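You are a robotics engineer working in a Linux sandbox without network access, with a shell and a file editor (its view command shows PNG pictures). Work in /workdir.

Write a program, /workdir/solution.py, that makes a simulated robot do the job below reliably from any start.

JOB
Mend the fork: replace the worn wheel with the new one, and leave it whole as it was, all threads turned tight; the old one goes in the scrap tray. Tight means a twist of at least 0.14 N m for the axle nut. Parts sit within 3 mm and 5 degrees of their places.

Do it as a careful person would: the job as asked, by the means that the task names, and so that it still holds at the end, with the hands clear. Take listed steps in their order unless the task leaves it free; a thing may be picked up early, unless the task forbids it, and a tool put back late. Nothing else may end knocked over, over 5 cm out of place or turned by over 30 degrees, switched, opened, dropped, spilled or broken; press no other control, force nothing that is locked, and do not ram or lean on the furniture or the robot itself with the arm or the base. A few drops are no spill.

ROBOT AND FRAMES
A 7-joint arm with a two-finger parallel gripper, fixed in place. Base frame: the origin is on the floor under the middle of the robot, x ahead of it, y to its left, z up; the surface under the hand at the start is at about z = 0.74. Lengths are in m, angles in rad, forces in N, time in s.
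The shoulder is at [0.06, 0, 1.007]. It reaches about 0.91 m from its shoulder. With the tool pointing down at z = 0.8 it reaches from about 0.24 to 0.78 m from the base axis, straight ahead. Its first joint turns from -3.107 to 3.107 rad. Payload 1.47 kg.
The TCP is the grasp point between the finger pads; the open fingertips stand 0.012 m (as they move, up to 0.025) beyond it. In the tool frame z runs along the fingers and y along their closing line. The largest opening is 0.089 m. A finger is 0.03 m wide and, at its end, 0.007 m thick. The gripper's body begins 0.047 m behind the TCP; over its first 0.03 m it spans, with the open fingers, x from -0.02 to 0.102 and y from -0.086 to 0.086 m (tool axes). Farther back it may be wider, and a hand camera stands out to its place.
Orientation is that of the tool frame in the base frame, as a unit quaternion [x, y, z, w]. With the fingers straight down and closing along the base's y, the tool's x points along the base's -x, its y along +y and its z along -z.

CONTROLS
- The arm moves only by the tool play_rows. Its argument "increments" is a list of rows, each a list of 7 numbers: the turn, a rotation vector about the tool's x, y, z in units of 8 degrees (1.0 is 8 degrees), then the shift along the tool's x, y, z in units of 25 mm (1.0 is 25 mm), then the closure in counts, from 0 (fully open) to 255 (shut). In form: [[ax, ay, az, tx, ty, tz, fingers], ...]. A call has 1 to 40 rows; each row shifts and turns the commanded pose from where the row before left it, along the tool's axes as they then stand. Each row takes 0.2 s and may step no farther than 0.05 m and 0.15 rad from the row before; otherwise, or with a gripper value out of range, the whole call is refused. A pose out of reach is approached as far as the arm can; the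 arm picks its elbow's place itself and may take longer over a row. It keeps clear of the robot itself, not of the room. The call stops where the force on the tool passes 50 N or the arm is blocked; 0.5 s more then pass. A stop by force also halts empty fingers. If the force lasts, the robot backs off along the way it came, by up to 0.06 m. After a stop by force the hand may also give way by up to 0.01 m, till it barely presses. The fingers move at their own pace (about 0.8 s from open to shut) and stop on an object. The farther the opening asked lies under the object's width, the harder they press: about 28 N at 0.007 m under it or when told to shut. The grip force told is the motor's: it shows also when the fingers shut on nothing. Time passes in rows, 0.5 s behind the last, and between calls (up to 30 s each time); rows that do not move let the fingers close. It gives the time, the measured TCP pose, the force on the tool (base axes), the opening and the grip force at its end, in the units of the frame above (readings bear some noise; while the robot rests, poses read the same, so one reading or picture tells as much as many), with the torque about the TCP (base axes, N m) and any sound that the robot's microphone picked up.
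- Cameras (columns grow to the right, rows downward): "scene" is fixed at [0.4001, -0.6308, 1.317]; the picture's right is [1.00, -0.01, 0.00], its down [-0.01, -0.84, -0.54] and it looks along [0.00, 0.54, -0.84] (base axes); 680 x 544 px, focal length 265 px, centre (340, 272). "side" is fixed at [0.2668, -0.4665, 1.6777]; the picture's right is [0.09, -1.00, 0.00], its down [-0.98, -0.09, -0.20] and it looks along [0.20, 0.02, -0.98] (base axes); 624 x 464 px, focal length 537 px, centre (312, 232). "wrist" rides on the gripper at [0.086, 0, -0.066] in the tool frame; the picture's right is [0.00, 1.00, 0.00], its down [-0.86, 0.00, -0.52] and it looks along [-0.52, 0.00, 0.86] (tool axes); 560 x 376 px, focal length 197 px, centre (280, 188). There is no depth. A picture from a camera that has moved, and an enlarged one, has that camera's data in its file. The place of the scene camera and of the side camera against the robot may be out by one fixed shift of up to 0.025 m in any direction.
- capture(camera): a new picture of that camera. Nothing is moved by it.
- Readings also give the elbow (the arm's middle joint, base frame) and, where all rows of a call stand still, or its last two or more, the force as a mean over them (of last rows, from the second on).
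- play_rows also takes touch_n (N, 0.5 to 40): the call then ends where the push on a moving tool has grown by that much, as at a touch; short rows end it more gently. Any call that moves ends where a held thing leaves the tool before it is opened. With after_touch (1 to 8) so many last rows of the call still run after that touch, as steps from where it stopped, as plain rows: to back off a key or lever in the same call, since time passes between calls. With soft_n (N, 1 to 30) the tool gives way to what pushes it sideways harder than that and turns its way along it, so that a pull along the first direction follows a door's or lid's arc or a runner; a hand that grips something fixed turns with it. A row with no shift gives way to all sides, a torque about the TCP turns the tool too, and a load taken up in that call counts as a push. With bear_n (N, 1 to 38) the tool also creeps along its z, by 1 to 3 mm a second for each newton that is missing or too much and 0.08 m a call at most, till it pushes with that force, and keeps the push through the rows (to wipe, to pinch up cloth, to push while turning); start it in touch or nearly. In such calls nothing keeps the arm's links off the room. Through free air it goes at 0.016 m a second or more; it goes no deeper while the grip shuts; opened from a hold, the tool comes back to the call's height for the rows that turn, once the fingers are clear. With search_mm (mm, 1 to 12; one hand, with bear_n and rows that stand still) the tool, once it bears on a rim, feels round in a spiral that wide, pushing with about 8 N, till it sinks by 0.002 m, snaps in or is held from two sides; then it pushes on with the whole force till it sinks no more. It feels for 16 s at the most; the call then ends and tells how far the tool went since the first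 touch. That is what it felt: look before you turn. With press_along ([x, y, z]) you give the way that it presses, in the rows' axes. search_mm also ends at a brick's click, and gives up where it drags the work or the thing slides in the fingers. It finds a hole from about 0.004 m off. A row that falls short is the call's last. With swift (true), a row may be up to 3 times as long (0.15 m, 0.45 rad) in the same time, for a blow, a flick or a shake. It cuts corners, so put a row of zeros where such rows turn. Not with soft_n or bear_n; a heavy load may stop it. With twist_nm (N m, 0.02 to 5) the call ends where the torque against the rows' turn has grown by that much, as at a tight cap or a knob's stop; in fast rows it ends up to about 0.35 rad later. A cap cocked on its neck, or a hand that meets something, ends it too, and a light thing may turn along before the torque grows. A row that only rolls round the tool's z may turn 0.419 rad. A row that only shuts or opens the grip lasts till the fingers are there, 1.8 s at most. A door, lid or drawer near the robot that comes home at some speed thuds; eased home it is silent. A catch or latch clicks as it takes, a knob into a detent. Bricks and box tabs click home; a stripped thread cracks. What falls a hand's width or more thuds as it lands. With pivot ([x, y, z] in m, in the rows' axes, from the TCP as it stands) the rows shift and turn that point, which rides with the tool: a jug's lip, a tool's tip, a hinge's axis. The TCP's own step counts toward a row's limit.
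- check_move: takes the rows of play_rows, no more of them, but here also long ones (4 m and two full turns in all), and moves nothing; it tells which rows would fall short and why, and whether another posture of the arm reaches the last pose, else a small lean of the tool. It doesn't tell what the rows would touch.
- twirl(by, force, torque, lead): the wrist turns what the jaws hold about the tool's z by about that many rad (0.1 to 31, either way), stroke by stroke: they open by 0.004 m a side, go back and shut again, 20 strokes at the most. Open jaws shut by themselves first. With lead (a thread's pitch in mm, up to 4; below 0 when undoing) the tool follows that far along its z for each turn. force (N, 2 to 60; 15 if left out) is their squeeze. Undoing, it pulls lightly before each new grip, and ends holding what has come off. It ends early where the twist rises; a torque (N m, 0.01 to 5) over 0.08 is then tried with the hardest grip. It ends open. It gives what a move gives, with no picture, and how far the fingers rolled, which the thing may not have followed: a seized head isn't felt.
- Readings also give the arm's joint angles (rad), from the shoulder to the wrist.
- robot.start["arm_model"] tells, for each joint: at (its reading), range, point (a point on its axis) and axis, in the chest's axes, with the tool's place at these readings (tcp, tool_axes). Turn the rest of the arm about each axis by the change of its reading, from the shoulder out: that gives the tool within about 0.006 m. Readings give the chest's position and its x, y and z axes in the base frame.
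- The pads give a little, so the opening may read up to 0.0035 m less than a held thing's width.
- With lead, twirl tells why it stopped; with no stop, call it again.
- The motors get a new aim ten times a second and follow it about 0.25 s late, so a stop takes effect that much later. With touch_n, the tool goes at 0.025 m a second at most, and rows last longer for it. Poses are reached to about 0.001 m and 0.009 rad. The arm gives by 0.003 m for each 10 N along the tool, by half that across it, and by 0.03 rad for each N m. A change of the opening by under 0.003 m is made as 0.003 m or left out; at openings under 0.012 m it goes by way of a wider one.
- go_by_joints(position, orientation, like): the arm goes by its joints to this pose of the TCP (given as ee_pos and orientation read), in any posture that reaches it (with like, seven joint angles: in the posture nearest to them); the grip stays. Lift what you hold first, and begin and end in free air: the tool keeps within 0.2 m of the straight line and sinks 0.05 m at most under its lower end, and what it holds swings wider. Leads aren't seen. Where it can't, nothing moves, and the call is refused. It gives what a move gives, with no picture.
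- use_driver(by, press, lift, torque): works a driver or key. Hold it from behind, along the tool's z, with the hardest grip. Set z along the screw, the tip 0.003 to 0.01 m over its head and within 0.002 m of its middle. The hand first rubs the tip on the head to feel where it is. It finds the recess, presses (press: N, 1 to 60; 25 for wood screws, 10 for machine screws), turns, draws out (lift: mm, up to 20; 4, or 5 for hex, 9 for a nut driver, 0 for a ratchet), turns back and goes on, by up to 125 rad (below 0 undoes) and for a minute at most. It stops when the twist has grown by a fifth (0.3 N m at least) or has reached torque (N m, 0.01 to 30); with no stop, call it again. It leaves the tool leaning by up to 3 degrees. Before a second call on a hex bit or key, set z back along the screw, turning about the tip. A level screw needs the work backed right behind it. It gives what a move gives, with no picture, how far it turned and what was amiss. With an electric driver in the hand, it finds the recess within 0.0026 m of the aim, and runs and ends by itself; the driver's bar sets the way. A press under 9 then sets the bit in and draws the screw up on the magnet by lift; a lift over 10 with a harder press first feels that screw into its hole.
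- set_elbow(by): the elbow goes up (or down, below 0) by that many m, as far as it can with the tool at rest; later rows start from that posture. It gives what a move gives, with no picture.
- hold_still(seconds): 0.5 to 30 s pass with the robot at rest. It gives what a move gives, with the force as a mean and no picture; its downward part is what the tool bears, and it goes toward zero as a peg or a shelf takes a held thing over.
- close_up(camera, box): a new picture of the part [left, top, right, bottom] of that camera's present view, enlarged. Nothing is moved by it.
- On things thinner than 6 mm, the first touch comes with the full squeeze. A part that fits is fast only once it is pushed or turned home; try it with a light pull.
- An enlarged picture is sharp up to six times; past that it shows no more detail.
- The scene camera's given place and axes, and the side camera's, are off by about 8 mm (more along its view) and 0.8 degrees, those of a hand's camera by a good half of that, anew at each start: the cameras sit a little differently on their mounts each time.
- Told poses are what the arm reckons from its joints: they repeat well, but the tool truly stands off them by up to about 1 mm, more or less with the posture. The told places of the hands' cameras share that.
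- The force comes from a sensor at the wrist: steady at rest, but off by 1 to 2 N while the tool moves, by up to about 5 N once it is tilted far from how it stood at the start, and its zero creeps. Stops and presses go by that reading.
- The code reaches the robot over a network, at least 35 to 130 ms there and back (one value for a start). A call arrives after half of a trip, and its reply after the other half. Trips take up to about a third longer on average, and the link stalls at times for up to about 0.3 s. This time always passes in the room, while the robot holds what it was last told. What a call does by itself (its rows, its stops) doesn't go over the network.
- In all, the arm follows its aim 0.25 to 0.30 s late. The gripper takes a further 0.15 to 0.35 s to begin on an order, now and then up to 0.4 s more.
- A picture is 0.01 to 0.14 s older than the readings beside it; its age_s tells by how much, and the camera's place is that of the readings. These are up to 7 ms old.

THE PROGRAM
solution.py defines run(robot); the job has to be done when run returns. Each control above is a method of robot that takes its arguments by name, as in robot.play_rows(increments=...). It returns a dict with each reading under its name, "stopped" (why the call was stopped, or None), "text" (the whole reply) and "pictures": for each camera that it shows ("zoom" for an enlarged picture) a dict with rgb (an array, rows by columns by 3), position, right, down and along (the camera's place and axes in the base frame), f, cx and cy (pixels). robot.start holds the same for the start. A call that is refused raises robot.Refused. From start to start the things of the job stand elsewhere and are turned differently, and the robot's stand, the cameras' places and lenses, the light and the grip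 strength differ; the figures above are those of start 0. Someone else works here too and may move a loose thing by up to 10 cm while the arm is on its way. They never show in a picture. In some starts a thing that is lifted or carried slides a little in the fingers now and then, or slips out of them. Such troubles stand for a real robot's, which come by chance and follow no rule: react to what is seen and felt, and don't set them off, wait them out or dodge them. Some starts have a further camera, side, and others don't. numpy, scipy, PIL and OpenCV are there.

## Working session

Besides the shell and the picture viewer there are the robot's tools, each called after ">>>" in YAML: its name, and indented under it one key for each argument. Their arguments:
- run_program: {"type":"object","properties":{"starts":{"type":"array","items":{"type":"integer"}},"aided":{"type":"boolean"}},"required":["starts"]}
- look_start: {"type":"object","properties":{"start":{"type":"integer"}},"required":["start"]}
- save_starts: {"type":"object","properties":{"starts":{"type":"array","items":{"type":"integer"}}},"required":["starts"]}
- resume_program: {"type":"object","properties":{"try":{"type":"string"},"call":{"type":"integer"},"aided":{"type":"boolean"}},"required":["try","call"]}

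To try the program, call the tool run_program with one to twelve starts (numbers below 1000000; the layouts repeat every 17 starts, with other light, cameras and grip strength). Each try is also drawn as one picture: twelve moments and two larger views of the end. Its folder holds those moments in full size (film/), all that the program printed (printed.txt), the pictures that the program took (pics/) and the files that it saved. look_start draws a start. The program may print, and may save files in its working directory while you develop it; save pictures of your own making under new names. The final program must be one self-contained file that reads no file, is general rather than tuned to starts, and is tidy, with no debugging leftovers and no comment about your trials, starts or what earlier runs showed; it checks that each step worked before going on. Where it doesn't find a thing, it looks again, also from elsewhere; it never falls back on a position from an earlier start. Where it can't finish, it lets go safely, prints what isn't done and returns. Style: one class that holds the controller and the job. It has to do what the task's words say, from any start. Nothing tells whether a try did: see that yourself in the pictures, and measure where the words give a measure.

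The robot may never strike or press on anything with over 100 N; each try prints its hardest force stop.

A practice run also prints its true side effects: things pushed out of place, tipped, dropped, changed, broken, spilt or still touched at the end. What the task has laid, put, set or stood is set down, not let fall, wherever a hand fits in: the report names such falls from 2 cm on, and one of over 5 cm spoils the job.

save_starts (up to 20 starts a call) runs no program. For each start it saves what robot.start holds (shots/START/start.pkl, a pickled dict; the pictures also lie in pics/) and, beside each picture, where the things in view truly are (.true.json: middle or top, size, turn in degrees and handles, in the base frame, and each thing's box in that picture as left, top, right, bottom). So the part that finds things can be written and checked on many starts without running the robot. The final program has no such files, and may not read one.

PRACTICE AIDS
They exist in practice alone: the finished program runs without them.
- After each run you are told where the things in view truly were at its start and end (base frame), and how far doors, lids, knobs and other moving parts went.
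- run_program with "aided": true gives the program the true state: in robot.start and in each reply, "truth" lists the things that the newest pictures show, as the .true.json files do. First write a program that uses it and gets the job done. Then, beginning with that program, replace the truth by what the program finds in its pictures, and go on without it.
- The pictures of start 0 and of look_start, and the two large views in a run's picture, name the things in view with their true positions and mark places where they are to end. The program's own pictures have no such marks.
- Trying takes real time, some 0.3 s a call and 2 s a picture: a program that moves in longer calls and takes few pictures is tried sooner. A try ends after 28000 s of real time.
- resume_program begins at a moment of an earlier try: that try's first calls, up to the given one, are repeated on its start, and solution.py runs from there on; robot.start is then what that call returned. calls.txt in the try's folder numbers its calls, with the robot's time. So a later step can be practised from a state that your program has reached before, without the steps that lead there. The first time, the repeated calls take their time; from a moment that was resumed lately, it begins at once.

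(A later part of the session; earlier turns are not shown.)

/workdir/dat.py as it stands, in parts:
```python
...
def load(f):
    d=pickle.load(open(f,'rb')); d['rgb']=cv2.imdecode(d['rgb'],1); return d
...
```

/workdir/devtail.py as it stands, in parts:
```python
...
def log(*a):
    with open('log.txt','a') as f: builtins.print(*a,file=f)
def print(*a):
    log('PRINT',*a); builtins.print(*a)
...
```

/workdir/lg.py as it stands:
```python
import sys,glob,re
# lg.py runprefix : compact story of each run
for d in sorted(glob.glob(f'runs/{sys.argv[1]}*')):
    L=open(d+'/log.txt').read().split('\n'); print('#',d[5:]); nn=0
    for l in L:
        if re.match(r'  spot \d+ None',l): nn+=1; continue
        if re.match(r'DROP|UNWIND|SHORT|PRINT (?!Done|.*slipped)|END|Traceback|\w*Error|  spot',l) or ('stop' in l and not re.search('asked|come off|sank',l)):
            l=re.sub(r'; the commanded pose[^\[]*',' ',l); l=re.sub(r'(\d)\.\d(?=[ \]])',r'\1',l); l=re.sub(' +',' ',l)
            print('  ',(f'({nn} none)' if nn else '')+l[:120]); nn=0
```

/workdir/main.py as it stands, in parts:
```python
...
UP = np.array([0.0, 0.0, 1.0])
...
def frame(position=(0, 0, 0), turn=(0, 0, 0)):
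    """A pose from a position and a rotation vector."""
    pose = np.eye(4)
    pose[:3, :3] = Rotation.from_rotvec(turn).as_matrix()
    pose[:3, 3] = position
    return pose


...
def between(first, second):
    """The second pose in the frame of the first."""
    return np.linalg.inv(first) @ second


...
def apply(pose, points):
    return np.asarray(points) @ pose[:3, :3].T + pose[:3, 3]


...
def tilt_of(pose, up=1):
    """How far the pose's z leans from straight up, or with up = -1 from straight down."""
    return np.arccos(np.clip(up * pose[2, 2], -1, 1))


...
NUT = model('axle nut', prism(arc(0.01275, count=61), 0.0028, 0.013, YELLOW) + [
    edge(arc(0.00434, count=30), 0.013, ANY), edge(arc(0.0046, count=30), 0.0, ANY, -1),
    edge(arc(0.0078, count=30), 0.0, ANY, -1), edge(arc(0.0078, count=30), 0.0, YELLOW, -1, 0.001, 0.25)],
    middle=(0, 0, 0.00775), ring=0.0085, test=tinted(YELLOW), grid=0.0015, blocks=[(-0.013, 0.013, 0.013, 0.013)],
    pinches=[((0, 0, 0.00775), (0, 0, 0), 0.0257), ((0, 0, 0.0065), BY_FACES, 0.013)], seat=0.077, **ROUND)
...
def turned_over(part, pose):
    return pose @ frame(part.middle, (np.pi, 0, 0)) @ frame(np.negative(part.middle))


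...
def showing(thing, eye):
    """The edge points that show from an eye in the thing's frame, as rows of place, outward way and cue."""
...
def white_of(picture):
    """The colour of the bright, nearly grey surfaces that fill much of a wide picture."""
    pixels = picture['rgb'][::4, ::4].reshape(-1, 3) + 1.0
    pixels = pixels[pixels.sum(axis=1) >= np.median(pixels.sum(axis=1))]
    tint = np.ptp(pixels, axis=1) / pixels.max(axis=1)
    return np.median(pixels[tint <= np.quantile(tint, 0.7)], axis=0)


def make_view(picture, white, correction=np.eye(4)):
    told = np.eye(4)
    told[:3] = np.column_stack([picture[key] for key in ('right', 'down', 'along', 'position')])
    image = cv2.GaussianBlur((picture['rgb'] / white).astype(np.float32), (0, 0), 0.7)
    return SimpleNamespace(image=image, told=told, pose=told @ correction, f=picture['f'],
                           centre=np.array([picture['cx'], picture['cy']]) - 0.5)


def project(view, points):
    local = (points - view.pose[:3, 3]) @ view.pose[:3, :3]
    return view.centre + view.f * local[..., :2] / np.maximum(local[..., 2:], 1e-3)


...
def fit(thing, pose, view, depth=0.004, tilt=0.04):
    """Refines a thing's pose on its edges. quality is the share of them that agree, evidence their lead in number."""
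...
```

>>> run_program:
  starts: [70,72,74,75,76,77,78,79]
  aided: true

```text
start 70: the program ran to its end; ended at 905 s after 383 calls; force stops 0; side effects: none; picture: runs/027_start70/film.png
truly, at the start (base frame, m): new wheel middle [0.267, 0.523, 0.757], turned 92.0 degrees; red fork leg middle [0.397, 0.409, 0.812], turned -45.0 degrees; axle nut middle [0.382, 0.424, 0.824], turned -45.0 degrees; worn wheel middle [0.382, 0.424, 0.789], turned -45.0 degrees; scrap tray top [0.49, 0.231, 0.744], turned -48.0 degrees; scrap tray middle [0.49, 0.231, 0.754], turned -48.0 degrees
truly, at the end (base frame, m): new wheel middle [0.382, 0.425, 0.789], turned 5.0 degrees; red fork leg middle [0.398, 0.409, 0.812], turned -45.0 degrees; axle nut middle [0.382, 0.424, 0.824], turned -175.0 degrees; worn wheel middle [0.491, 0.229, 0.761], turned -18.0 degrees; scrap tray top [0.49, 0.231, 0.744], turned -48.0 degrees; scrap tray middle [0.49, 0.231, 0.754], turned -48.0 degrees; fork leaflet middle [0.581, 0.513, 0.873], turned -46.0 degrees
Trying again: the axle nut slipped out of the fingers.
Trying again: the axle nut slipped out of the fingers.
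Trying again: the fork leg slipped out of the fingers.
Done: the new wheel is fitted, the nut is home and tight, and the worn wheel lies in the tray.

start 72: the program ran to its end; ended at 1173 s after 543 calls; force stops 0; side effects: sf bald was dropped, not set down; picture: runs/027_start72/film.png
truly, at the start (base frame, m): new wheel middle [0.105, 0.603, 0.757], turned 10.0 degrees; red fork leg middle [0.242, 0.52, 0.812], turned 0.0 degrees; axle nut middle [0.22, 0.52, 0.824], turned 0.0 degrees; worn wheel middle [0.22, 0.52, 0.789], turned 0.0 degrees; scrap tray top [0.397, 0.478, 0.744], turned -5.0 degrees; roller shaft middle [-0.33, 0.51, 0.83], turned 0.0 degrees; roller bearing middle [-0.13, 0.495, 0.744], turned 161.0 degrees; shaft nut middle [-0.135, 0.41, 0.747], turned 0.0 degrees; orange star wheel middle [-0.205, 0.545, 0.747], turned 92.0 degrees; belt pulley middle [-0.215, 0.425, 0.748], turned 0.0 degrees; roller leaflet middle [-0.33, 0.799, 0.873], turned 0.0 degrees
truly, at the end (base frame, m): new wheel middle [0.22, 0.52, 0.789], turned 6.0 degrees; red fork leg middle [0.242, 0.52, 0.812], turned 0.0 degrees; axle nut middle [0.22, 0.52, 0.824], turned 43.0 degrees; worn wheel middle [0.39, 0.476, 0.761], turned -59.0 degrees; scrap tray top [0.39, 0.475, 0.744], turned -2.0 degrees; scrap tray middle [0.39, 0.475, 0.754], turned -2.0 degrees; fork leaflet middle [0.344, 0.788, 0.873], turned -8.0 degrees
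Trying again: the axle nut slipped out of the fingers.
Trying again: the fork leg slipped out of the fingers.
Trying again: the worn wheel slipped out of the fingers.
Trying again: the worn wheel slipped out of the fingers.
Trying again: the worn wheel slipped out of the fingers.
Trying again: the worn wheel slipped out of the fingers.
Trying again: the new wheel slipped out of the fingers.
Trying again: the new wheel slipped out of the fingers.
Done: the new wheel is fitted, the nut is home and tight, and the worn wheel lies in the tray.

start 74: the program ran to its end; ended at 669 s after 220 calls; force stops 0; side effects: none; picture: runs/027_start74/film.png
truly, at the start (base frame, m): new wheel middle [-0.001, 0.675, 0.757], turned -151.0 degrees; red fork leg middle [0.142, 0.62, 0.812], turned 0.0 degrees; axle nut middle [0.12, 0.62, 0.824], turned 0.0 degrees; worn wheel middle [0.12, 0.62, 0.789], turned 0.0 degrees; scrap tray top [0.307, 0.663, 0.744], turned 19.0 degrees; shaft nut middle [-0.235, 0.51, 0.747], turned 0.0 degrees; roller bearing middle [-0.23, 0.595, 0.744], turned 161.0 degrees; belt pulley middle [-0.315, 0.525, 0.748], turned 0.0 degrees
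truly, at the end (base frame, m): new wheel middle [0.12, 0.62, 0.789], turned -147.0 degrees; red fork leg middle [0.142, 0.62, 0.812], turned 0.0 degrees; axle nut middle [0.12, 0.62, 0.824], turned -107.0 degrees; worn wheel middle [0.308, 0.662, 0.761], turned -131.0 degrees; scrap tray top [0.307, 0.663, 0.744], turned 19.0 degrees; scrap tray middle [0.307, 0.663, 0.754], turned 19.0 degrees; fork leaflet middle [0.185, 0.912, 0.873], turned 10.0 degrees
Trying again: the axle nut slipped out of the fingers.
Done: the new wheel is fitted, the nut is home and tight, and the worn wheel lies in the tray.

start 75: the program ran to its end; ended at 816 s after 322 calls; force stops 0; side effects: sf bald was dropped, not set down; picture: runs/027_start75/film.png
truly, at the start (base frame, m): new wheel middle [0.37, 0.482, 0.757], turned -19.0 degrees; red fork leg middle [0.52, 0.458, 0.812], turned -90.0 degrees; axle nut middle [0.52, 0.48, 0.824], turned -90.0 degrees; worn wheel middle [0.52, 0.48, 0.789], turned -90.0 degrees; scrap tray top [0.524, 0.275, 0.744], turned -116.0 degrees; scrap tray middle [0.524, 0.275, 0.754], turned -116.0 degrees
truly, at the end (base frame, m): new wheel middle [0.52, 0.48, 0.789], turned -97.0 degrees; red fork leg middle [0.52, 0.458, 0.812], turned -90.0 degrees; axle nut middle [0.52, 0.48, 0.824], turned 96.0 degrees; worn wheel middle [0.532, 0.285, 0.761], turned 154.0 degrees; scrap tray top [0.532, 0.284, 0.744], turned -118.0 degrees; scrap tray middle [0.532, 0.284, 0.754], turned -118.0 degrees; fork leaflet middle [0.783, 0.464, 0.873], turned -91.0 degrees
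Trying again: the axle nut slipped out of the fingers.
Trying again: the fork leg slipped out of the fingers.
Trying again: the worn wheel slipped out of the fingers.
Trying again: the worn wheel slipped out of the fingers.
Trying again: the worn wheel slipped out of the fingers.
Trying again: the worn wheel slipped out of the fingers.
Done: the new wheel is fitted, the nut is home and tight, and the worn wheel lies in the tray.

start 76: the program ran to its end; ended at 779 s after 314 calls; force stops 0; side effects: none; picture: runs/027_start76/film.png
truly, at the start (base frame, m): new wheel middle [0.257, 0.345, 0.757], turned 131.0 degrees; red fork leg middle [0.468, 0.338, 0.812], turned -45.0 degrees; axle nut middle [0.453, 0.354, 0.824], turned -45.0 degrees; worn wheel middle [0.453, 0.354, 0.789], turned -45.0 degrees; scrap tray top [0.607, 0.202, 0.744], turned -45.0 degrees; shaft nut middle [0.124, 0.527, 0.747], turned -45.0 degrees; belt pulley middle [0.078, 0.594, 0.748], turned -45.0 degrees; roller bearing middle [0.187, 0.583, 0.744], turned 116.0 degrees
truly, at the end (base frame, m): new wheel middle [0.453, 0.354, 0.789], turned -116.0 degrees; red fork leg middle [0.468, 0.338, 0.812], turned -45.0 degrees; axle nut middle [0.453, 0.354, 0.824], turned -101.0 degrees; worn wheel middle [0.608, 0.203, 0.761], turned -47.0 degrees; scrap tray top [0.608, 0.203, 0.744], turned -45.0 degrees; scrap tray middle [0.608, 0.203, 0.754], turned -45.0 degrees; fork leaflet middle [0.765, 0.5, 0.873], turned -46.0 degrees
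Trying again: the axle nut slipped out of the fingers.
Trying again: the axle nut slipped out of the fingers.
Trying again: the worn wheel slipped out of the fingers.
Done: the new wheel is fitted, the nut is home and tight, and the worn wheel lies in the tray.

start 77: the program ran to its end; ended at 1034 s after 577 calls; force stops 0; side effects: none; picture: runs/027_start77/film.png
truly, at the start (base frame, m): new wheel middle [0.361, -0.262, 0.757], turned 125.0 degrees; red fork leg middle [0.47, -0.392, 0.812], turned -90.0 degrees; axle nut middle [0.47, -0.37, 0.824], turned -90.0 degrees; worn wheel middle [0.47, -0.37, 0.789], turned -90.0 degrees; scrap tray top [0.558, -0.556, 0.744], turned -67.0 degrees; roller bearing middle [0.445, -0.02, 0.744], turned 71.0 degrees; shaft nut middle [0.36, -0.015, 0.747], turned -90.0 degrees; orange star wheel middle [0.495, 0.055, 0.747], turned 2.0 degrees; belt pulley middle [0.375, 0.065, 0.748], turned -90.0 degrees; roller shaft middle [0.46, 0.18, 0.83], turned -90.0 degrees
truly, at the end (base frame, m): new wheel middle [0.361, -0.262, 0.757], turned 125.0 degrees; red fork leg middle [0.319, -0.467, 0.745], turned -90.0 degrees; axle nut middle [0.336, -0.365, 0.747], turned 88.0 degrees; worn wheel middle [0.745, 0.016, 0.781], turned 92.0 degrees; scrap tray top [0.558, -0.556, 0.744], turned -67.0 degrees; scrap tray middle [0.558, -0.556, 0.754], turned -67.0 degrees; fork leaflet middle [0.805, -0.436, 0.873], turned -91.0 degrees; roller bearing middle [0.445, -0.02, 0.744], turned 71.0 degrees
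Trying again: the axle nut slipped out of the fingers.
Trying again: the axle nut slipped out of the fingers.
Trying again: the worn wheel slipped out of the fingers.
Trying again: the worn wheel does not come free.
Stopped: the worn wheel could not be gripped. Not done: put the worn wheel in the scrap tray; fit the new wheel; put the fork leg back; screw the axle nut tight; check the tray and clear the hand.

start 78: the program ran to its end; ended at 552 s after 150 calls; force stops 0; side effects: none; picture: runs/027_start78/film.png
truly, at the start (base frame, m): new wheel middle [0.312, 0.526, 0.757], turned 164.0 degrees; red fork leg middle [0.47, 0.408, 0.812], turned -90.0 degrees; axle nut middle [0.47, 0.43, 0.824], turned -90.0 degrees; worn wheel middle [0.47, 0.43, 0.789], turned -90.0 degrees; scrap tray top [0.409, 0.226, 0.744], turned -103.0 degrees; scrap tray middle [0.409, 0.226, 0.754], turned -103.0 degrees; fork leaflet middle [0.692, 0.297, 0.873], turned -80.0 degrees
truly, at the end (base frame, m): new wheel middle [0.312, 0.526, 0.757], turned 164.0 degrees; red fork leg middle [0.32, 0.393, 0.745], turned -90.0 degrees; axle nut middle [0.47, 0.539, 0.748], turned 115.0 degrees; worn wheel middle [0.472, 0.561, 0.767], turned -141.0 degrees; scrap tray top [0.41, 0.226, 0.744], turned -102.0 degrees; roller bearing middle [0.445, 0.78, 0.744], turned 71.0 degrees; shaft nut middle [0.36, 0.785, 0.747], turned -90.0 degrees; fork leaflet middle [0.692, 0.297, 0.873], turned -80.0 degrees; orange star wheel middle [0.495, 0.855, 0.747], turned 2.0 degrees; belt pulley middle [0.375, 0.865, 0.748], turned -90.0 degrees; scrap tray middle [0.41, 0.226, 0.754], turned -102.0 degrees
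Trying again: the fork leg slipped out of the fingers.
Trying again: the worn wheel slipped out of the fingers.
Stopped: no place was found to set the worn wheel down. Not done: put the worn wheel in the scrap tray; fit the new wheel; put the fork leg back; screw the axle nut tight; check the tray and clear the hand.

start 79: the program ran to its end; ended at 1006 s after 256 calls; force stops 0; side effects: none; picture: runs/027_start79/film.png
truly, at the start (base frame, m): new wheel middle [0.159, 0.579, 0.757], turned -13.0 degrees; red fork leg middle [0.327, 0.55, 0.812], turned -45.0 degrees; axle nut middle [0.311, 0.566, 0.824], turned -45.0 degrees; worn wheel middle [0.311, 0.566, 0.789], turned -45.0 degrees; scrap tray top [0.449, 0.386, 0.744], turned -77.0 degrees; shaft nut middle [-0.018, 0.739, 0.747], turned -45.0 degrees; roller bearing middle [0.046, 0.795, 0.744], turned 116.0 degrees; scrap tray middle [0.449, 0.386, 0.754], turned -77.0 degrees
truly, at the end (base frame, m): new wheel middle [0.311, 0.565, 0.789], turned -16.0 degrees; red fork leg middle [0.326, 0.55, 0.812], turned -45.0 degrees; axle nut middle [0.311, 0.565, 0.823], turned 107.0 degrees; worn wheel middle [0.45, 0.385, 0.761], turned -47.0 degrees; scrap tray top [0.449, 0.386, 0.744], turned -77.0 degrees; scrap tray middle [0.449, 0.386, 0.754], turned -77.0 degrees; fork leaflet middle [0.549, 0.738, 0.873], turned -59.0 degrees; roller bearing middle [0.046, 0.795, 0.744], turned 116.0 degrees; shaft nut middle [-0.018, 0.739, 0.747], turned -45.0 degrees
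Trying again: the fork leg slipped out of the fingers.
Trying again: the fork leg slipped out of the fingers.
Trying again: the fork leg slipped out of the fingers.
Trying again: the axle nut slipped out of the fingers.
Stopped: the nut did not come tight. Not done: screw the axle nut tight; check the tray and clear the hand.
```

```bash
cd /workdir && python lg.py 027
```

```text
# 027_start70
   DROP 31 axle nut from [ -50 -120. 115] to [ -30 -164 7] tilt 180
    spot 38 [ -30. -164 13. ] y-135 t180 cpu1.3
    spot 71 [ 21. -118 11. ] y64 t69 cpu2.7
    spot 90 [ 19 -119. 12] y-27 t90 cpu2.5
    spot 117 [-139 -123. 0. ] y44 t0 cpu0.4
   DROP 129 axle nut from [-140 -122 105] to [-171 -122 7] tilt 180
    spot 140 [-171 -122 13. ] y44 t180 cpu1.8
    spot 170 [-123 -140 12] y-179 t90 cpu1.3
    spot 197 [-138 -116. 0. ] y44 t0 cpu0.4
    spot 302 [ -42 -194 0. ] y1 t0 cpu0.4
   DROP 315 fork leg from [ 12 -55 133] to [-12 -88 5] tilt 0
    spot 321 [-33 -90 0. ] y1 t0 cpu1.0
   END 383 904 46.934152308 elbow 1.2191 wound 1.12
# 027_start72
   UNWIND 13 was 1.08 [1.375, 0.005, -0.133, 1.682, 0.002, 1.454, 0]
    stop 29 play_rows None stopped in row 11: the held thing left the tool [0.1096, 0.5044, 0.8747] [0.3, -0.2, -0]
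    spot 35 [-114 -49 13. ] y0 t180 cpu0.4
    spot 62 [ 4 -98 13] y0 t180 cpu0.4
    spot 98 [-142 -28. 14] y179 t174 cpu5.9
    spot 119 [-144 -35 14] y26 t90 cpu5.8
    spot 146 [-149 -29 0] y0 t0 cpu0.5
   DROP 181 fork leg from [ -4 -120. 116] to [ 11 -121 5] tilt 0
    spot 187 [ -10 -120 -0. ] y-4 t0 cpu0.5
   DROP 219 worn wheel from [ 0 0 95] to [ 0 0 49] tilt 0
    spot 233 [ 0 0 31] y0 t0 cpu9.3
   DROP 247 worn wheel from [154 -35 139] to [175 -25 21] tilt 180
    spot 255 [175 -25 39] y-180 t180 cpu2.7
   DROP 267 worn wheel from [175 -29 153] to [164 -24 21] tilt 180
    spot 277 [164 -24 38] y-180 t180 cpu2.9
   DROP 289 worn wheel from [167 -28 149] to [158 -27 21] tilt 180
    spot 295 [158 -28. 38] y0 t180 cpu0.2
    spot 313 [160 -26 39. ] y-180 t180 cpu2.4
    spot 345 [-121 -131 38] y47 t90 cpu3.1
    spot 372 [-130. -144 0] y0 t0 cpu0.3
    spot 390 [169 -45 0. ] y178 t0 cpu0.4
   UNWIND 402 was 1.46 [1.019, 0.005, -0.058, 1.684, -0.002, 1.45, -0.002]
    stop 419 play_rows 15 stopped in row 12: the held thing left the tool [0.1048, 0.6035, 0.8169] [0.1, 0.8, 0]
    spot 425 [-114 83. -0. ] y0 t0 cpu0.1
   DROP 437 new wheel from [-115 83 75] to [-111 100 17] tilt 0
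    spot 443 [-112 99 -0. ] y0 t0 cpu0.2
    spot 479 [ -91 -133 -0. ] y0 t0 cpu0.2
   UNWIND 504 was 1.19 [1.302, 0.007, 0.169, 1.681, 0.0, 1.454, -0.002]
   END 543 1173 74.126813329 elbow 1.03 wound 0.81
# 027_start74
   DROP 143 axle nut from [-111 -44 100] to [-118 -40 13] tilt 90
    spot 152 [-113 -42 13] y-112 t90 cpu1.3
    spot 180 [ 187 -115 0] y-0 t0 cpu0.5
   END 220 669 18.452938554 elbow 1.085 wound 0.94
# 027_start75
   DROP 31 axle nut from [ -94 -105 135] to [-85 -95 7] tilt 0
    spot 37 [-83 -94 0. ] y89 t0 cpu0.4
   DROP 69 fork leg from [ 23 -0 121] to [20 -1. 72] tilt 1
    spot 74 [ 1 0 68] y0 t3 cpu0.1
   DROP 106 worn wheel from [ -0 0 125] to [-1 -0 49] tilt 0
    spot 120 [ 0. 0. 31] y89 t0 cpu9.8
   DROP 132 worn wheel from [ -0 -0 114] to [-1 -0 49] tilt 0
    spot 146 [ 0 0 31] y89 t0 cpu10.4
   DROP 160 worn wheel from [210 3 139] to [176 1 34] tilt 22
    spot 171 [173. 5 18] y-49 t21 cpu4.6
   DROP 185 worn wheel from [194 2 139] to [188 1 21] tilt 0
    spot 190 [190 2 4] y89 t0 cpu0.3
    spot 204 [190 3. 4] y89 t0 cpu0.3
    spot 222 [196. 11 0] y151 t0 cpu0.4
   END 322 815 41.455636262 elbow 1.126 wound 0.69
# 027_start76
   DROP 29 axle nut from [-43 -0 135] to [-53 0 11] tilt 154
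    spot 41 [-55 1 17] y-175 t156 cpu3.5
    spot 60 [-55 1 17] y-174 t155 cpu5.0
    spot 81 [-56 0 17] y-174 t154 cpu3.3
    spot 108 [ 64 -148 13] y-135 t180 cpu2.5
    stop 118 play_rows 15 stopped in row 25: the held thing left the tool [0.3916, 0.2064, 0.8881] [0.4, 1.0, -0]
    spot 124 [ 56 -77 0] y45 t0 cpu0.5
    stop 195 play_rows 15 stopped in row 8: the held thing left the tool [0.4537, 0.3538, 0.827] [0.5, 1.0, 0]
    spot 201 [ 0 -0 31] y45 t0 cpu0.4
   END 314 779 32.19672199 elbow 1.2088 wound 0.93
# 027_start77
   DROP 35 axle nut from [-109 14 104] to [-104 31 13] tilt 90
    spot 46 [-108 26. 14] y-17 t90 cpu2.9
   DROP 89 axle nut from [ -5 -117 105] to [ 22 -112 7] tilt 180
    spot 98 [ 22 -111 13. ] y-89 t180 cpu2.0
    spot 129 [ -3 -123 12] y178 t90 cpu2.0
    spot 153 [ 84 -150. 0. ] y90 t0 cpu0.5
   DROP 207 worn wheel from [ 96 44 140] to [-385 272 41] tilt 90
    spot 220 [ 31 -15 40] y1 t90 cpu7.9
   (1 none) spot 252 [36 55 69] y-89 t69 cpu6.3
   UNWIND 260 was 0 [-0.588, 0.007, -0.14, 1.682, -0.002, 1.452, 0.003]
    spot 274 [ 60 -32 37] y91 t90 cpu7.6
    spot 296 [62 -0 46. ] y-90 t90 cpu6.4
    spot 316 [95 5 37] y89 t90 cpu6.6
    spot 336 [94 5 37] y-89 t90 cpu7.0
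    spot 356 [87 0 44] y10 t112 cpu9.1
   PRINT Trying again: the worn wheel does not come free.
    spot 384 [87 0 52] y-9 t135 cpu8.7
   (1 none) spot 420 [80 -8 35] y169 t70 cpu5.6
    spot 440 [65 -0 44] y170 t110 cpu6.0
    spot 460 [82 -5. 41] y91 t90 cpu5.5
    spot 480 [60 8 37] y91 t90 cpu6.8
    spot 500 [60 1 42] y-169 t107 cpu6.2
   (1 none) spot 533 [65 -4 37] y-91 t90 cpu5.8
    spot 553 [31. 19 39] y4 t90 cpu7.4
    spot 575 [127 125. 38] y23 t90 cpu9.0
   PRINT Stopped: the worn wheel could not be gripped. Not done: put the worn wheel in the scrap tray; fit the new wheel; p
   END 577 1034 175.947020759 elbow 1.095 wound 0.69
# 027_start78
    stop 51 play_rows None stopped in row 6: the held thing left the tool [0.3208, 0.3906, 0.8759] [0.3, -0.1, 0]
    spot 57 [ 11 -127 0. ] y0 t0 cpu0.7
   DROP 91 worn wheel from [209 -62 139] to [172 -52 36] tilt 28
    spot 102 [164. -50 21] y-30 t27 cpu4.3
   PRINT Stopped: no place was found to set the worn wheel down. Not done: put the worn wheel in the scrap tray; fit the ne
   END 150 552 22.365321464 elbow 1.09 wound 0.85
# 027_start79
   DROP 48 fork leg from [ 23. -0 125] to [22 -0 71] tilt 1
    spot 53 [ 1 -0 69] y0 t4 cpu0.1
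   DROP 66 fork leg from [ 13 -108 135] to [ 3 -64 9] tilt 9
    spot 72 [-12. -75 2] y34 t8 cpu1.0
   DROP 104 fork leg from [ -4 -148 134] to [ -3 -169 4] tilt 0
    spot 110 [ -4 -191 0. ] y86 t0 cpu0.4
   DROP 215 axle nut from [-111. 0 105] to [-101 -45 6] tilt 180
    spot 221 [-101 -44 0] y44 t6 cpu0.4
   PRINT Stopped: the nut did not come tight. Not done: screw the axle nut tight; check the tray and clear the hand.
   END 256 1005 18.328713393 elbow 1.124 wound 0.93
```

```bash
cd /workdir && sed -n '/DROP 215/,$p' runs/027_start79/log.txt | cut -c1-150;  sed -n '/DROP 91/,$p' runs/027_start78/log.txt | cut -c1-150; ls runs/027_start79/pics | grep png | tail -12 | tr '\n' ' '
```

```text
DROP 215 axle nut from [-111.     0.4  105.8] to [-101.2  -45.7    6.9] tilt 180
PRINT Trying again: the axle nut slipped out of the fingers.
  measure 221 axle nut q0.91 [-101.3  -44.9    0.9] y44.8 t6.9 err [0.6 0.4 0.5] true tilt 180
  spot 221 [-101.3  -44.9    0.9] y44.8 t6.9 cpu0.4
  choose_grasp 221 [-98.1 -46.4  30.1] y-175.6 t173.1 0.0257 cpu0.1
  measure 226 axle nut q0.86 [-102.7  -44.7    0.9] y44.9 t6.6 err [-0.8  0.8  0.5] true tilt 180
  measure 228 axle nut q0.80 [-102.9  -44.8    0.8] y44.8 t5.5 err [-1.1  0.6  0.3] true tilt 180
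  inhand 230 q0.78 [ 0.5  0.8 -4.9] t2.0 0.026 F [0.1, 0.4, 0.5] err [-2.   0.7 -2. ] true tilt 180
  inhand 233 q0.82 [-0.   0.4 -5. ] t3.1 0.026 F [-0.6, 0.5, -0.3] err [-1.5  0.3 -2.1] true tilt 175
  inhand 235 q0.82 [ 0.8  1.3 -5.4] t4.7 0.026 F [-0.2, 0.5, -0.1] err [-0.5  0.5 -2.4] true tilt 176
  lower 237 inf off [-0.2  0.1] [0.7, 3.3, 0.2]
    search 238 [-0.0018, 0.0025, -0.0029] [0.3098, 0.5683, 0.8444] [0.7, -11.8, 11.1]
  inhand 239 q0.73 [-4.3 -3.9 -3.1] t4.2 0.026 F [0.7, -11.8, 11.1] err [ 0.3  0.4 -3. ] true tilt 179
    twirl 242 16.947 [0.3119, 0.5655, 0.8447] 0.0393 [-0.2, 0.2, 0.1] [0.312, 0.565, 0.823]
    twirl 244 15.359 [0.3111, 0.5653, 0.8441] 0.0393 [-0.2, -0.1, 0.2] [0.312, 0.566, 0.823]
    twirl 246 15.708 [0.3111, 0.5658, 0.8466] 0.0393 [-0.3, 0.5, 0.3] [0.311, 0.566, 0.823]
    twirl 248 15.708 [0.3108, 0.5654, 0.8434] 0.0393 [-0.6, 0.3, 0.3] [0.311, 0.565, 0.823]
    twirl 250 15.359 [0.3107, 0.5652, 0.8446] 0.0393 [-0.4, 0.2, 0.3] [0.311, 0.566, 0.823]
    twirl 252 15.708 [0.3107, 0.565, 0.8447] 0.0393 [-0.6, 0.6, 0.3] [0.311, 0.565, 0.823]
    twirl 254 15.708 [0.3116, 0.565, 0.8462] 0.0393 [-0.8, 0.7, 0.3] [0.311, 0.565, 0.823]
PRINT Stopped: the nut did not come tight. Not done: screw the axle nut tight; check the tray and clear the hand.
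END 256 1005.8 18.328713393 elbow 1.124 wound 0.93
DROP 91 worn wheel from [209.4 -62.4 139.4] to [172.1 -52.8  36.4] tilt 28
PRINT Trying again: the worn wheel slipped out of the fingers.
  measure 102 worn wheel q0.93 [164.  -50.3  21.6] y-30.4 t27.4 err [-0.3  0.6  0.7] true tilt 28
  spot 102 [164.  -50.3  21.6] y-30.4 t27.4 cpu4.3
  choose_grasp 102 [172.7 -54.1  41.9] y-134.5 t156.3 0.0756 cpu0.1
  measure 107 worn wheel q0.86 [164.2 -50.5  21.9] y-30.4 t27.6 err [-0.1  0.3  1. ] true tilt 28
  measure 109 worn wheel q0.87 [164.1 -50.8  22. ] y-30.4 t27.5 err [-0.2 -0.   1.1] true tilt 28
  inhand 111 q0.87 [ 0.2  2.4 -2.3] t11.1 0.0756 F [-0.2, 0.3, 0.9] err [-0.6  0.1  1.3] true tilt 28
  parking_pose 112 [-122.8    0.8    0. ] y-75.8 t0.0 cpu0.4
  inhand 115 q0.89 [ 0.2  1.6 -3.6] t11.3 0.0756 F [-0.7, 0.3, -1.3] err [-1.7  0.9  1.3] true tilt 9
    stop 116 play_rows 5 stopped in row 27: the force on the tool changed by as much as was asked; the commanded pose now lies on the r [0.4699, 0.554
  inhand 117 q0.88 [-0.2  1.9 -6.1] t11.6 0.0756 F [-0.7, 0.1, 0.0] err [-1.7  0.6  0.8] true tilt 6
  lower 118 13.1 off [ 0.1 -0.8] [-0.5, 0.5, -1.2]
  parking_pose 118 [ 161.9 -134.8    0. ] y-75.8 t0.0 cpu0.4
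  inhand 121 q0.90 [  0.1   1.9 -11.7] t11.4 0.0756 F [-0.5, 0.1, -1.1] err [-0.9  0.1  0.4] true tilt 0
    stop 122 play_rows 5 stopped in row 25: the force on the tool changed by as much as was asked; the commanded pose now lies on the r [0.3357, 0.271
  inhand 123 q0.89 [ -0.1   2.5 -12. ] t11.3 0.0756 F [0.0, 0.1, -1.4] err [-1.   0.2  0.3] true tilt 0
  parking_pose 123 [  57.5 -134.4    0. ] y-75.8 t0.0 cpu0.4
  inhand 126 q0.87 [  0.1   2.4 -17.1] t11.4 0.0756 F [-0.4, 0.0, -1.5] err [-1.2  1.1  0.6] true tilt 0
  inhand 128 q0.87 [  0.2   2.2 -16.9] t11.7 0.0756 F [-0.5, 0.7, -1.4] err [-1.4  1.1  0.4] true tilt 0
  lower 129 10.0 off [-0.2 -1. ] [-0.6, 0.2, 0.5]
PRINT Stopped: no place was found to set the worn wheel down. Not done: put the worn wheel in the scrap tray; fit the new wheel; put the fork leg back
  parking_pose 129 [ -18.  -149.3    0. ] y-75.8 t0.0 cpu0.5
  inhand 132 q0.88 [ -0.7   2.1 -17.8] t11.4 0.0756 F [-0.6, 0.4, -1.4] err [-1.5  0.4  0.6] true tilt 0
  inhand 134 q0.84 [ -0.1   2.1 -16.7] t11.4 0.0756 F [-0.2, 0.2, -1.5] err [-1.7  0.7  1.2] true tilt 0
  lower 135 10.5 off [-0.1 -0.6] [-0.1, 0.0, -1.6]
  parking_pose 135 [-122.9    0.5    0. ] y-75.7 t0.0 cpu0.5
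  inhand 138 q0.88 [  0.    2.3 -17.8] t11.3 0.0756 F [-0.4, 0.1, -1.4] err [-1.1  0.6  0.6] true tilt 9
    stop 139 play_rows 5 stopped in row 24: the force on the tool changed by as much as was asked; the commanded pose now lies on the r [0.4698, 0.556
  inhand 140 q0.85 [  0.1   2.  -17.2] t10.9 0.0756 F [-0.4, 0.6, -1.1] err [-1.1  0.6  0.7] true tilt 5
  lower 141 13.0 off [-2.6 -2.9] [-0.5, -0.1, -0.4]
  parking_pose 141 [-123.1    0.6    0. ] y-75.7 t0.0 cpu0.5
  inhand 144 q0.87 [ -0.    2.  -16.8] t10.9 0.0756 F [-0.2, 0.2, -1.9] err [-1.2  0.6  0.7] true tilt 9
    stop 145 play_rows 5 stopped in row 25: the force on the tool changed by as much as was asked; the commanded pose now lies on the r [0.4706, 0.557
  inhand 146 q0.85 [ -0.1   2.2 -17.1] t10.7 0.0756 F [-0.4, -0.1, 0.0] err [-1.6  0.2  0.7] true tilt 5
  lower 147 12.8 off [-2.2 -2.5] [-0.6, 0.4, -0.7]
END 150 552.1 22.365321464 elbow 1.09 wound 0.85
232_zoom.png 234_zoom.png 240_wrist.png 241_zoom.png 242_zoom.png 243_zoom.png 249_zoom.png 251_zoom.png 253_zoom.png 256_zoom.png 258_zoom.png 263_zoom.png 
```

```bash
cd /workdir && cat > rv.py <<'EOF'
import json,re,glob,cv2,numpy as np
from main import *
def pic(path):
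    d=json.load(open(path[:-4]+'.json')); d['rgb']=cv2.imread(path)[:,:,::-1].copy(); return d
def nums(s): return np.array([float(x) for x in re.findall(r'-?\d+\.?\d*',s)])
class Run:
    def __init__(s,name):
        s.d='runs/'+name; s.log=open(s.d+'/log.txt').read()
        v=nums(re.search(r'corr (.*?)\{',s.log).group(1))
        s.corr=frame(v[:3]/1000,np.radians(v[3:6]/100)); s.fork=frame(v[6:9]/1000,np.radians(v[9])*UP)
        s.pics=sorted(glob.glob(s.d+'/pics/*.png')); s.white=white_of(pic([p for p in s.pics if 'wrist' in p][1]))
    def view(s,n): return make_view(pic([p for p in s.pics if f'/{n:03d}_' in p][0]),s.white,s.corr)
def draw(view,thing=None,pose=None,text='',scale=1):
    im=np.clip(view.image[:,:,::-1]*190,0,255).astype(np.uint8).copy()
    if thing is not None:
        rows=showing(thing,between(pose,view.pose)[:3,3])
        for p in project(view,apply(pose,rows[:,:3])): cv2.circle(im,(int(round(p[0])),int(round(p[1]))),1,(0,255,0),-1)
    cv2.putText(im,text,(4,16),0,0.55,(0,0,255),1); return im
def sheet(ims,cols,name='m',crop=None):
    if crop: ims=[i[crop[1]:crop[3],crop[0]:crop[2]] for i in ims]
    h,w=ims[0].shape[:2]; o=np.zeros((h*((len(ims)+cols-1)//cols),w*cols,3),np.uint8)
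    for k,i in enumerate(ims): o[k//cols*h:k//cols*h+h,k%cols*w:k%cols*w+w]=i
    cv2.imwrite(f'my/{name}.png',o)
EOF
cat > t9.py <<'EOF'
from rv import *
r=Run('027_start79'); ims=[]
up=r.fork@frame((-0.1020,-0.0452,0.0))
for n in (242,243,249):
    v=r.view(n)
    for p in (up,turned_over(NUT,up)@frame((0,0,0.0025))):
        f=fit(NUT,p,v,0.01,0.2); print(n,round(f.quality,2),round(f.evidence,1),np.degrees(tilt_of(f.pose)),between(r.fork,f.pose)[:3,3]*1000)
        ims.append(draw(v,NUT,f.pose,f'{n}'))
sheet(ims[::2]+ims[1::2],3,crop=(130,60,430,316))
EOF
python t9.py
```

```text
242 0.89 44.3 4.945901823690921 [-101.34692993  -44.8148246    -2.14669287]
242 0.84 53.5 178.30379618657733 [-100.95653378  -45.1001179    13.27036109]
243 0.86 42.3 5.128660803827294 [-101.38138619  -44.79327377   -1.92170395]
243 0.83 52.3 178.26470336238896 [-100.870509    -45.12809925   13.22378814]
249 0.79 35.0 1.5646612921954137 [-101.27612851  -44.832306     -2.87029281]
249 0.88 58.5 178.01053521253533 [-101.89384044  -45.00769136   13.16318297]
```

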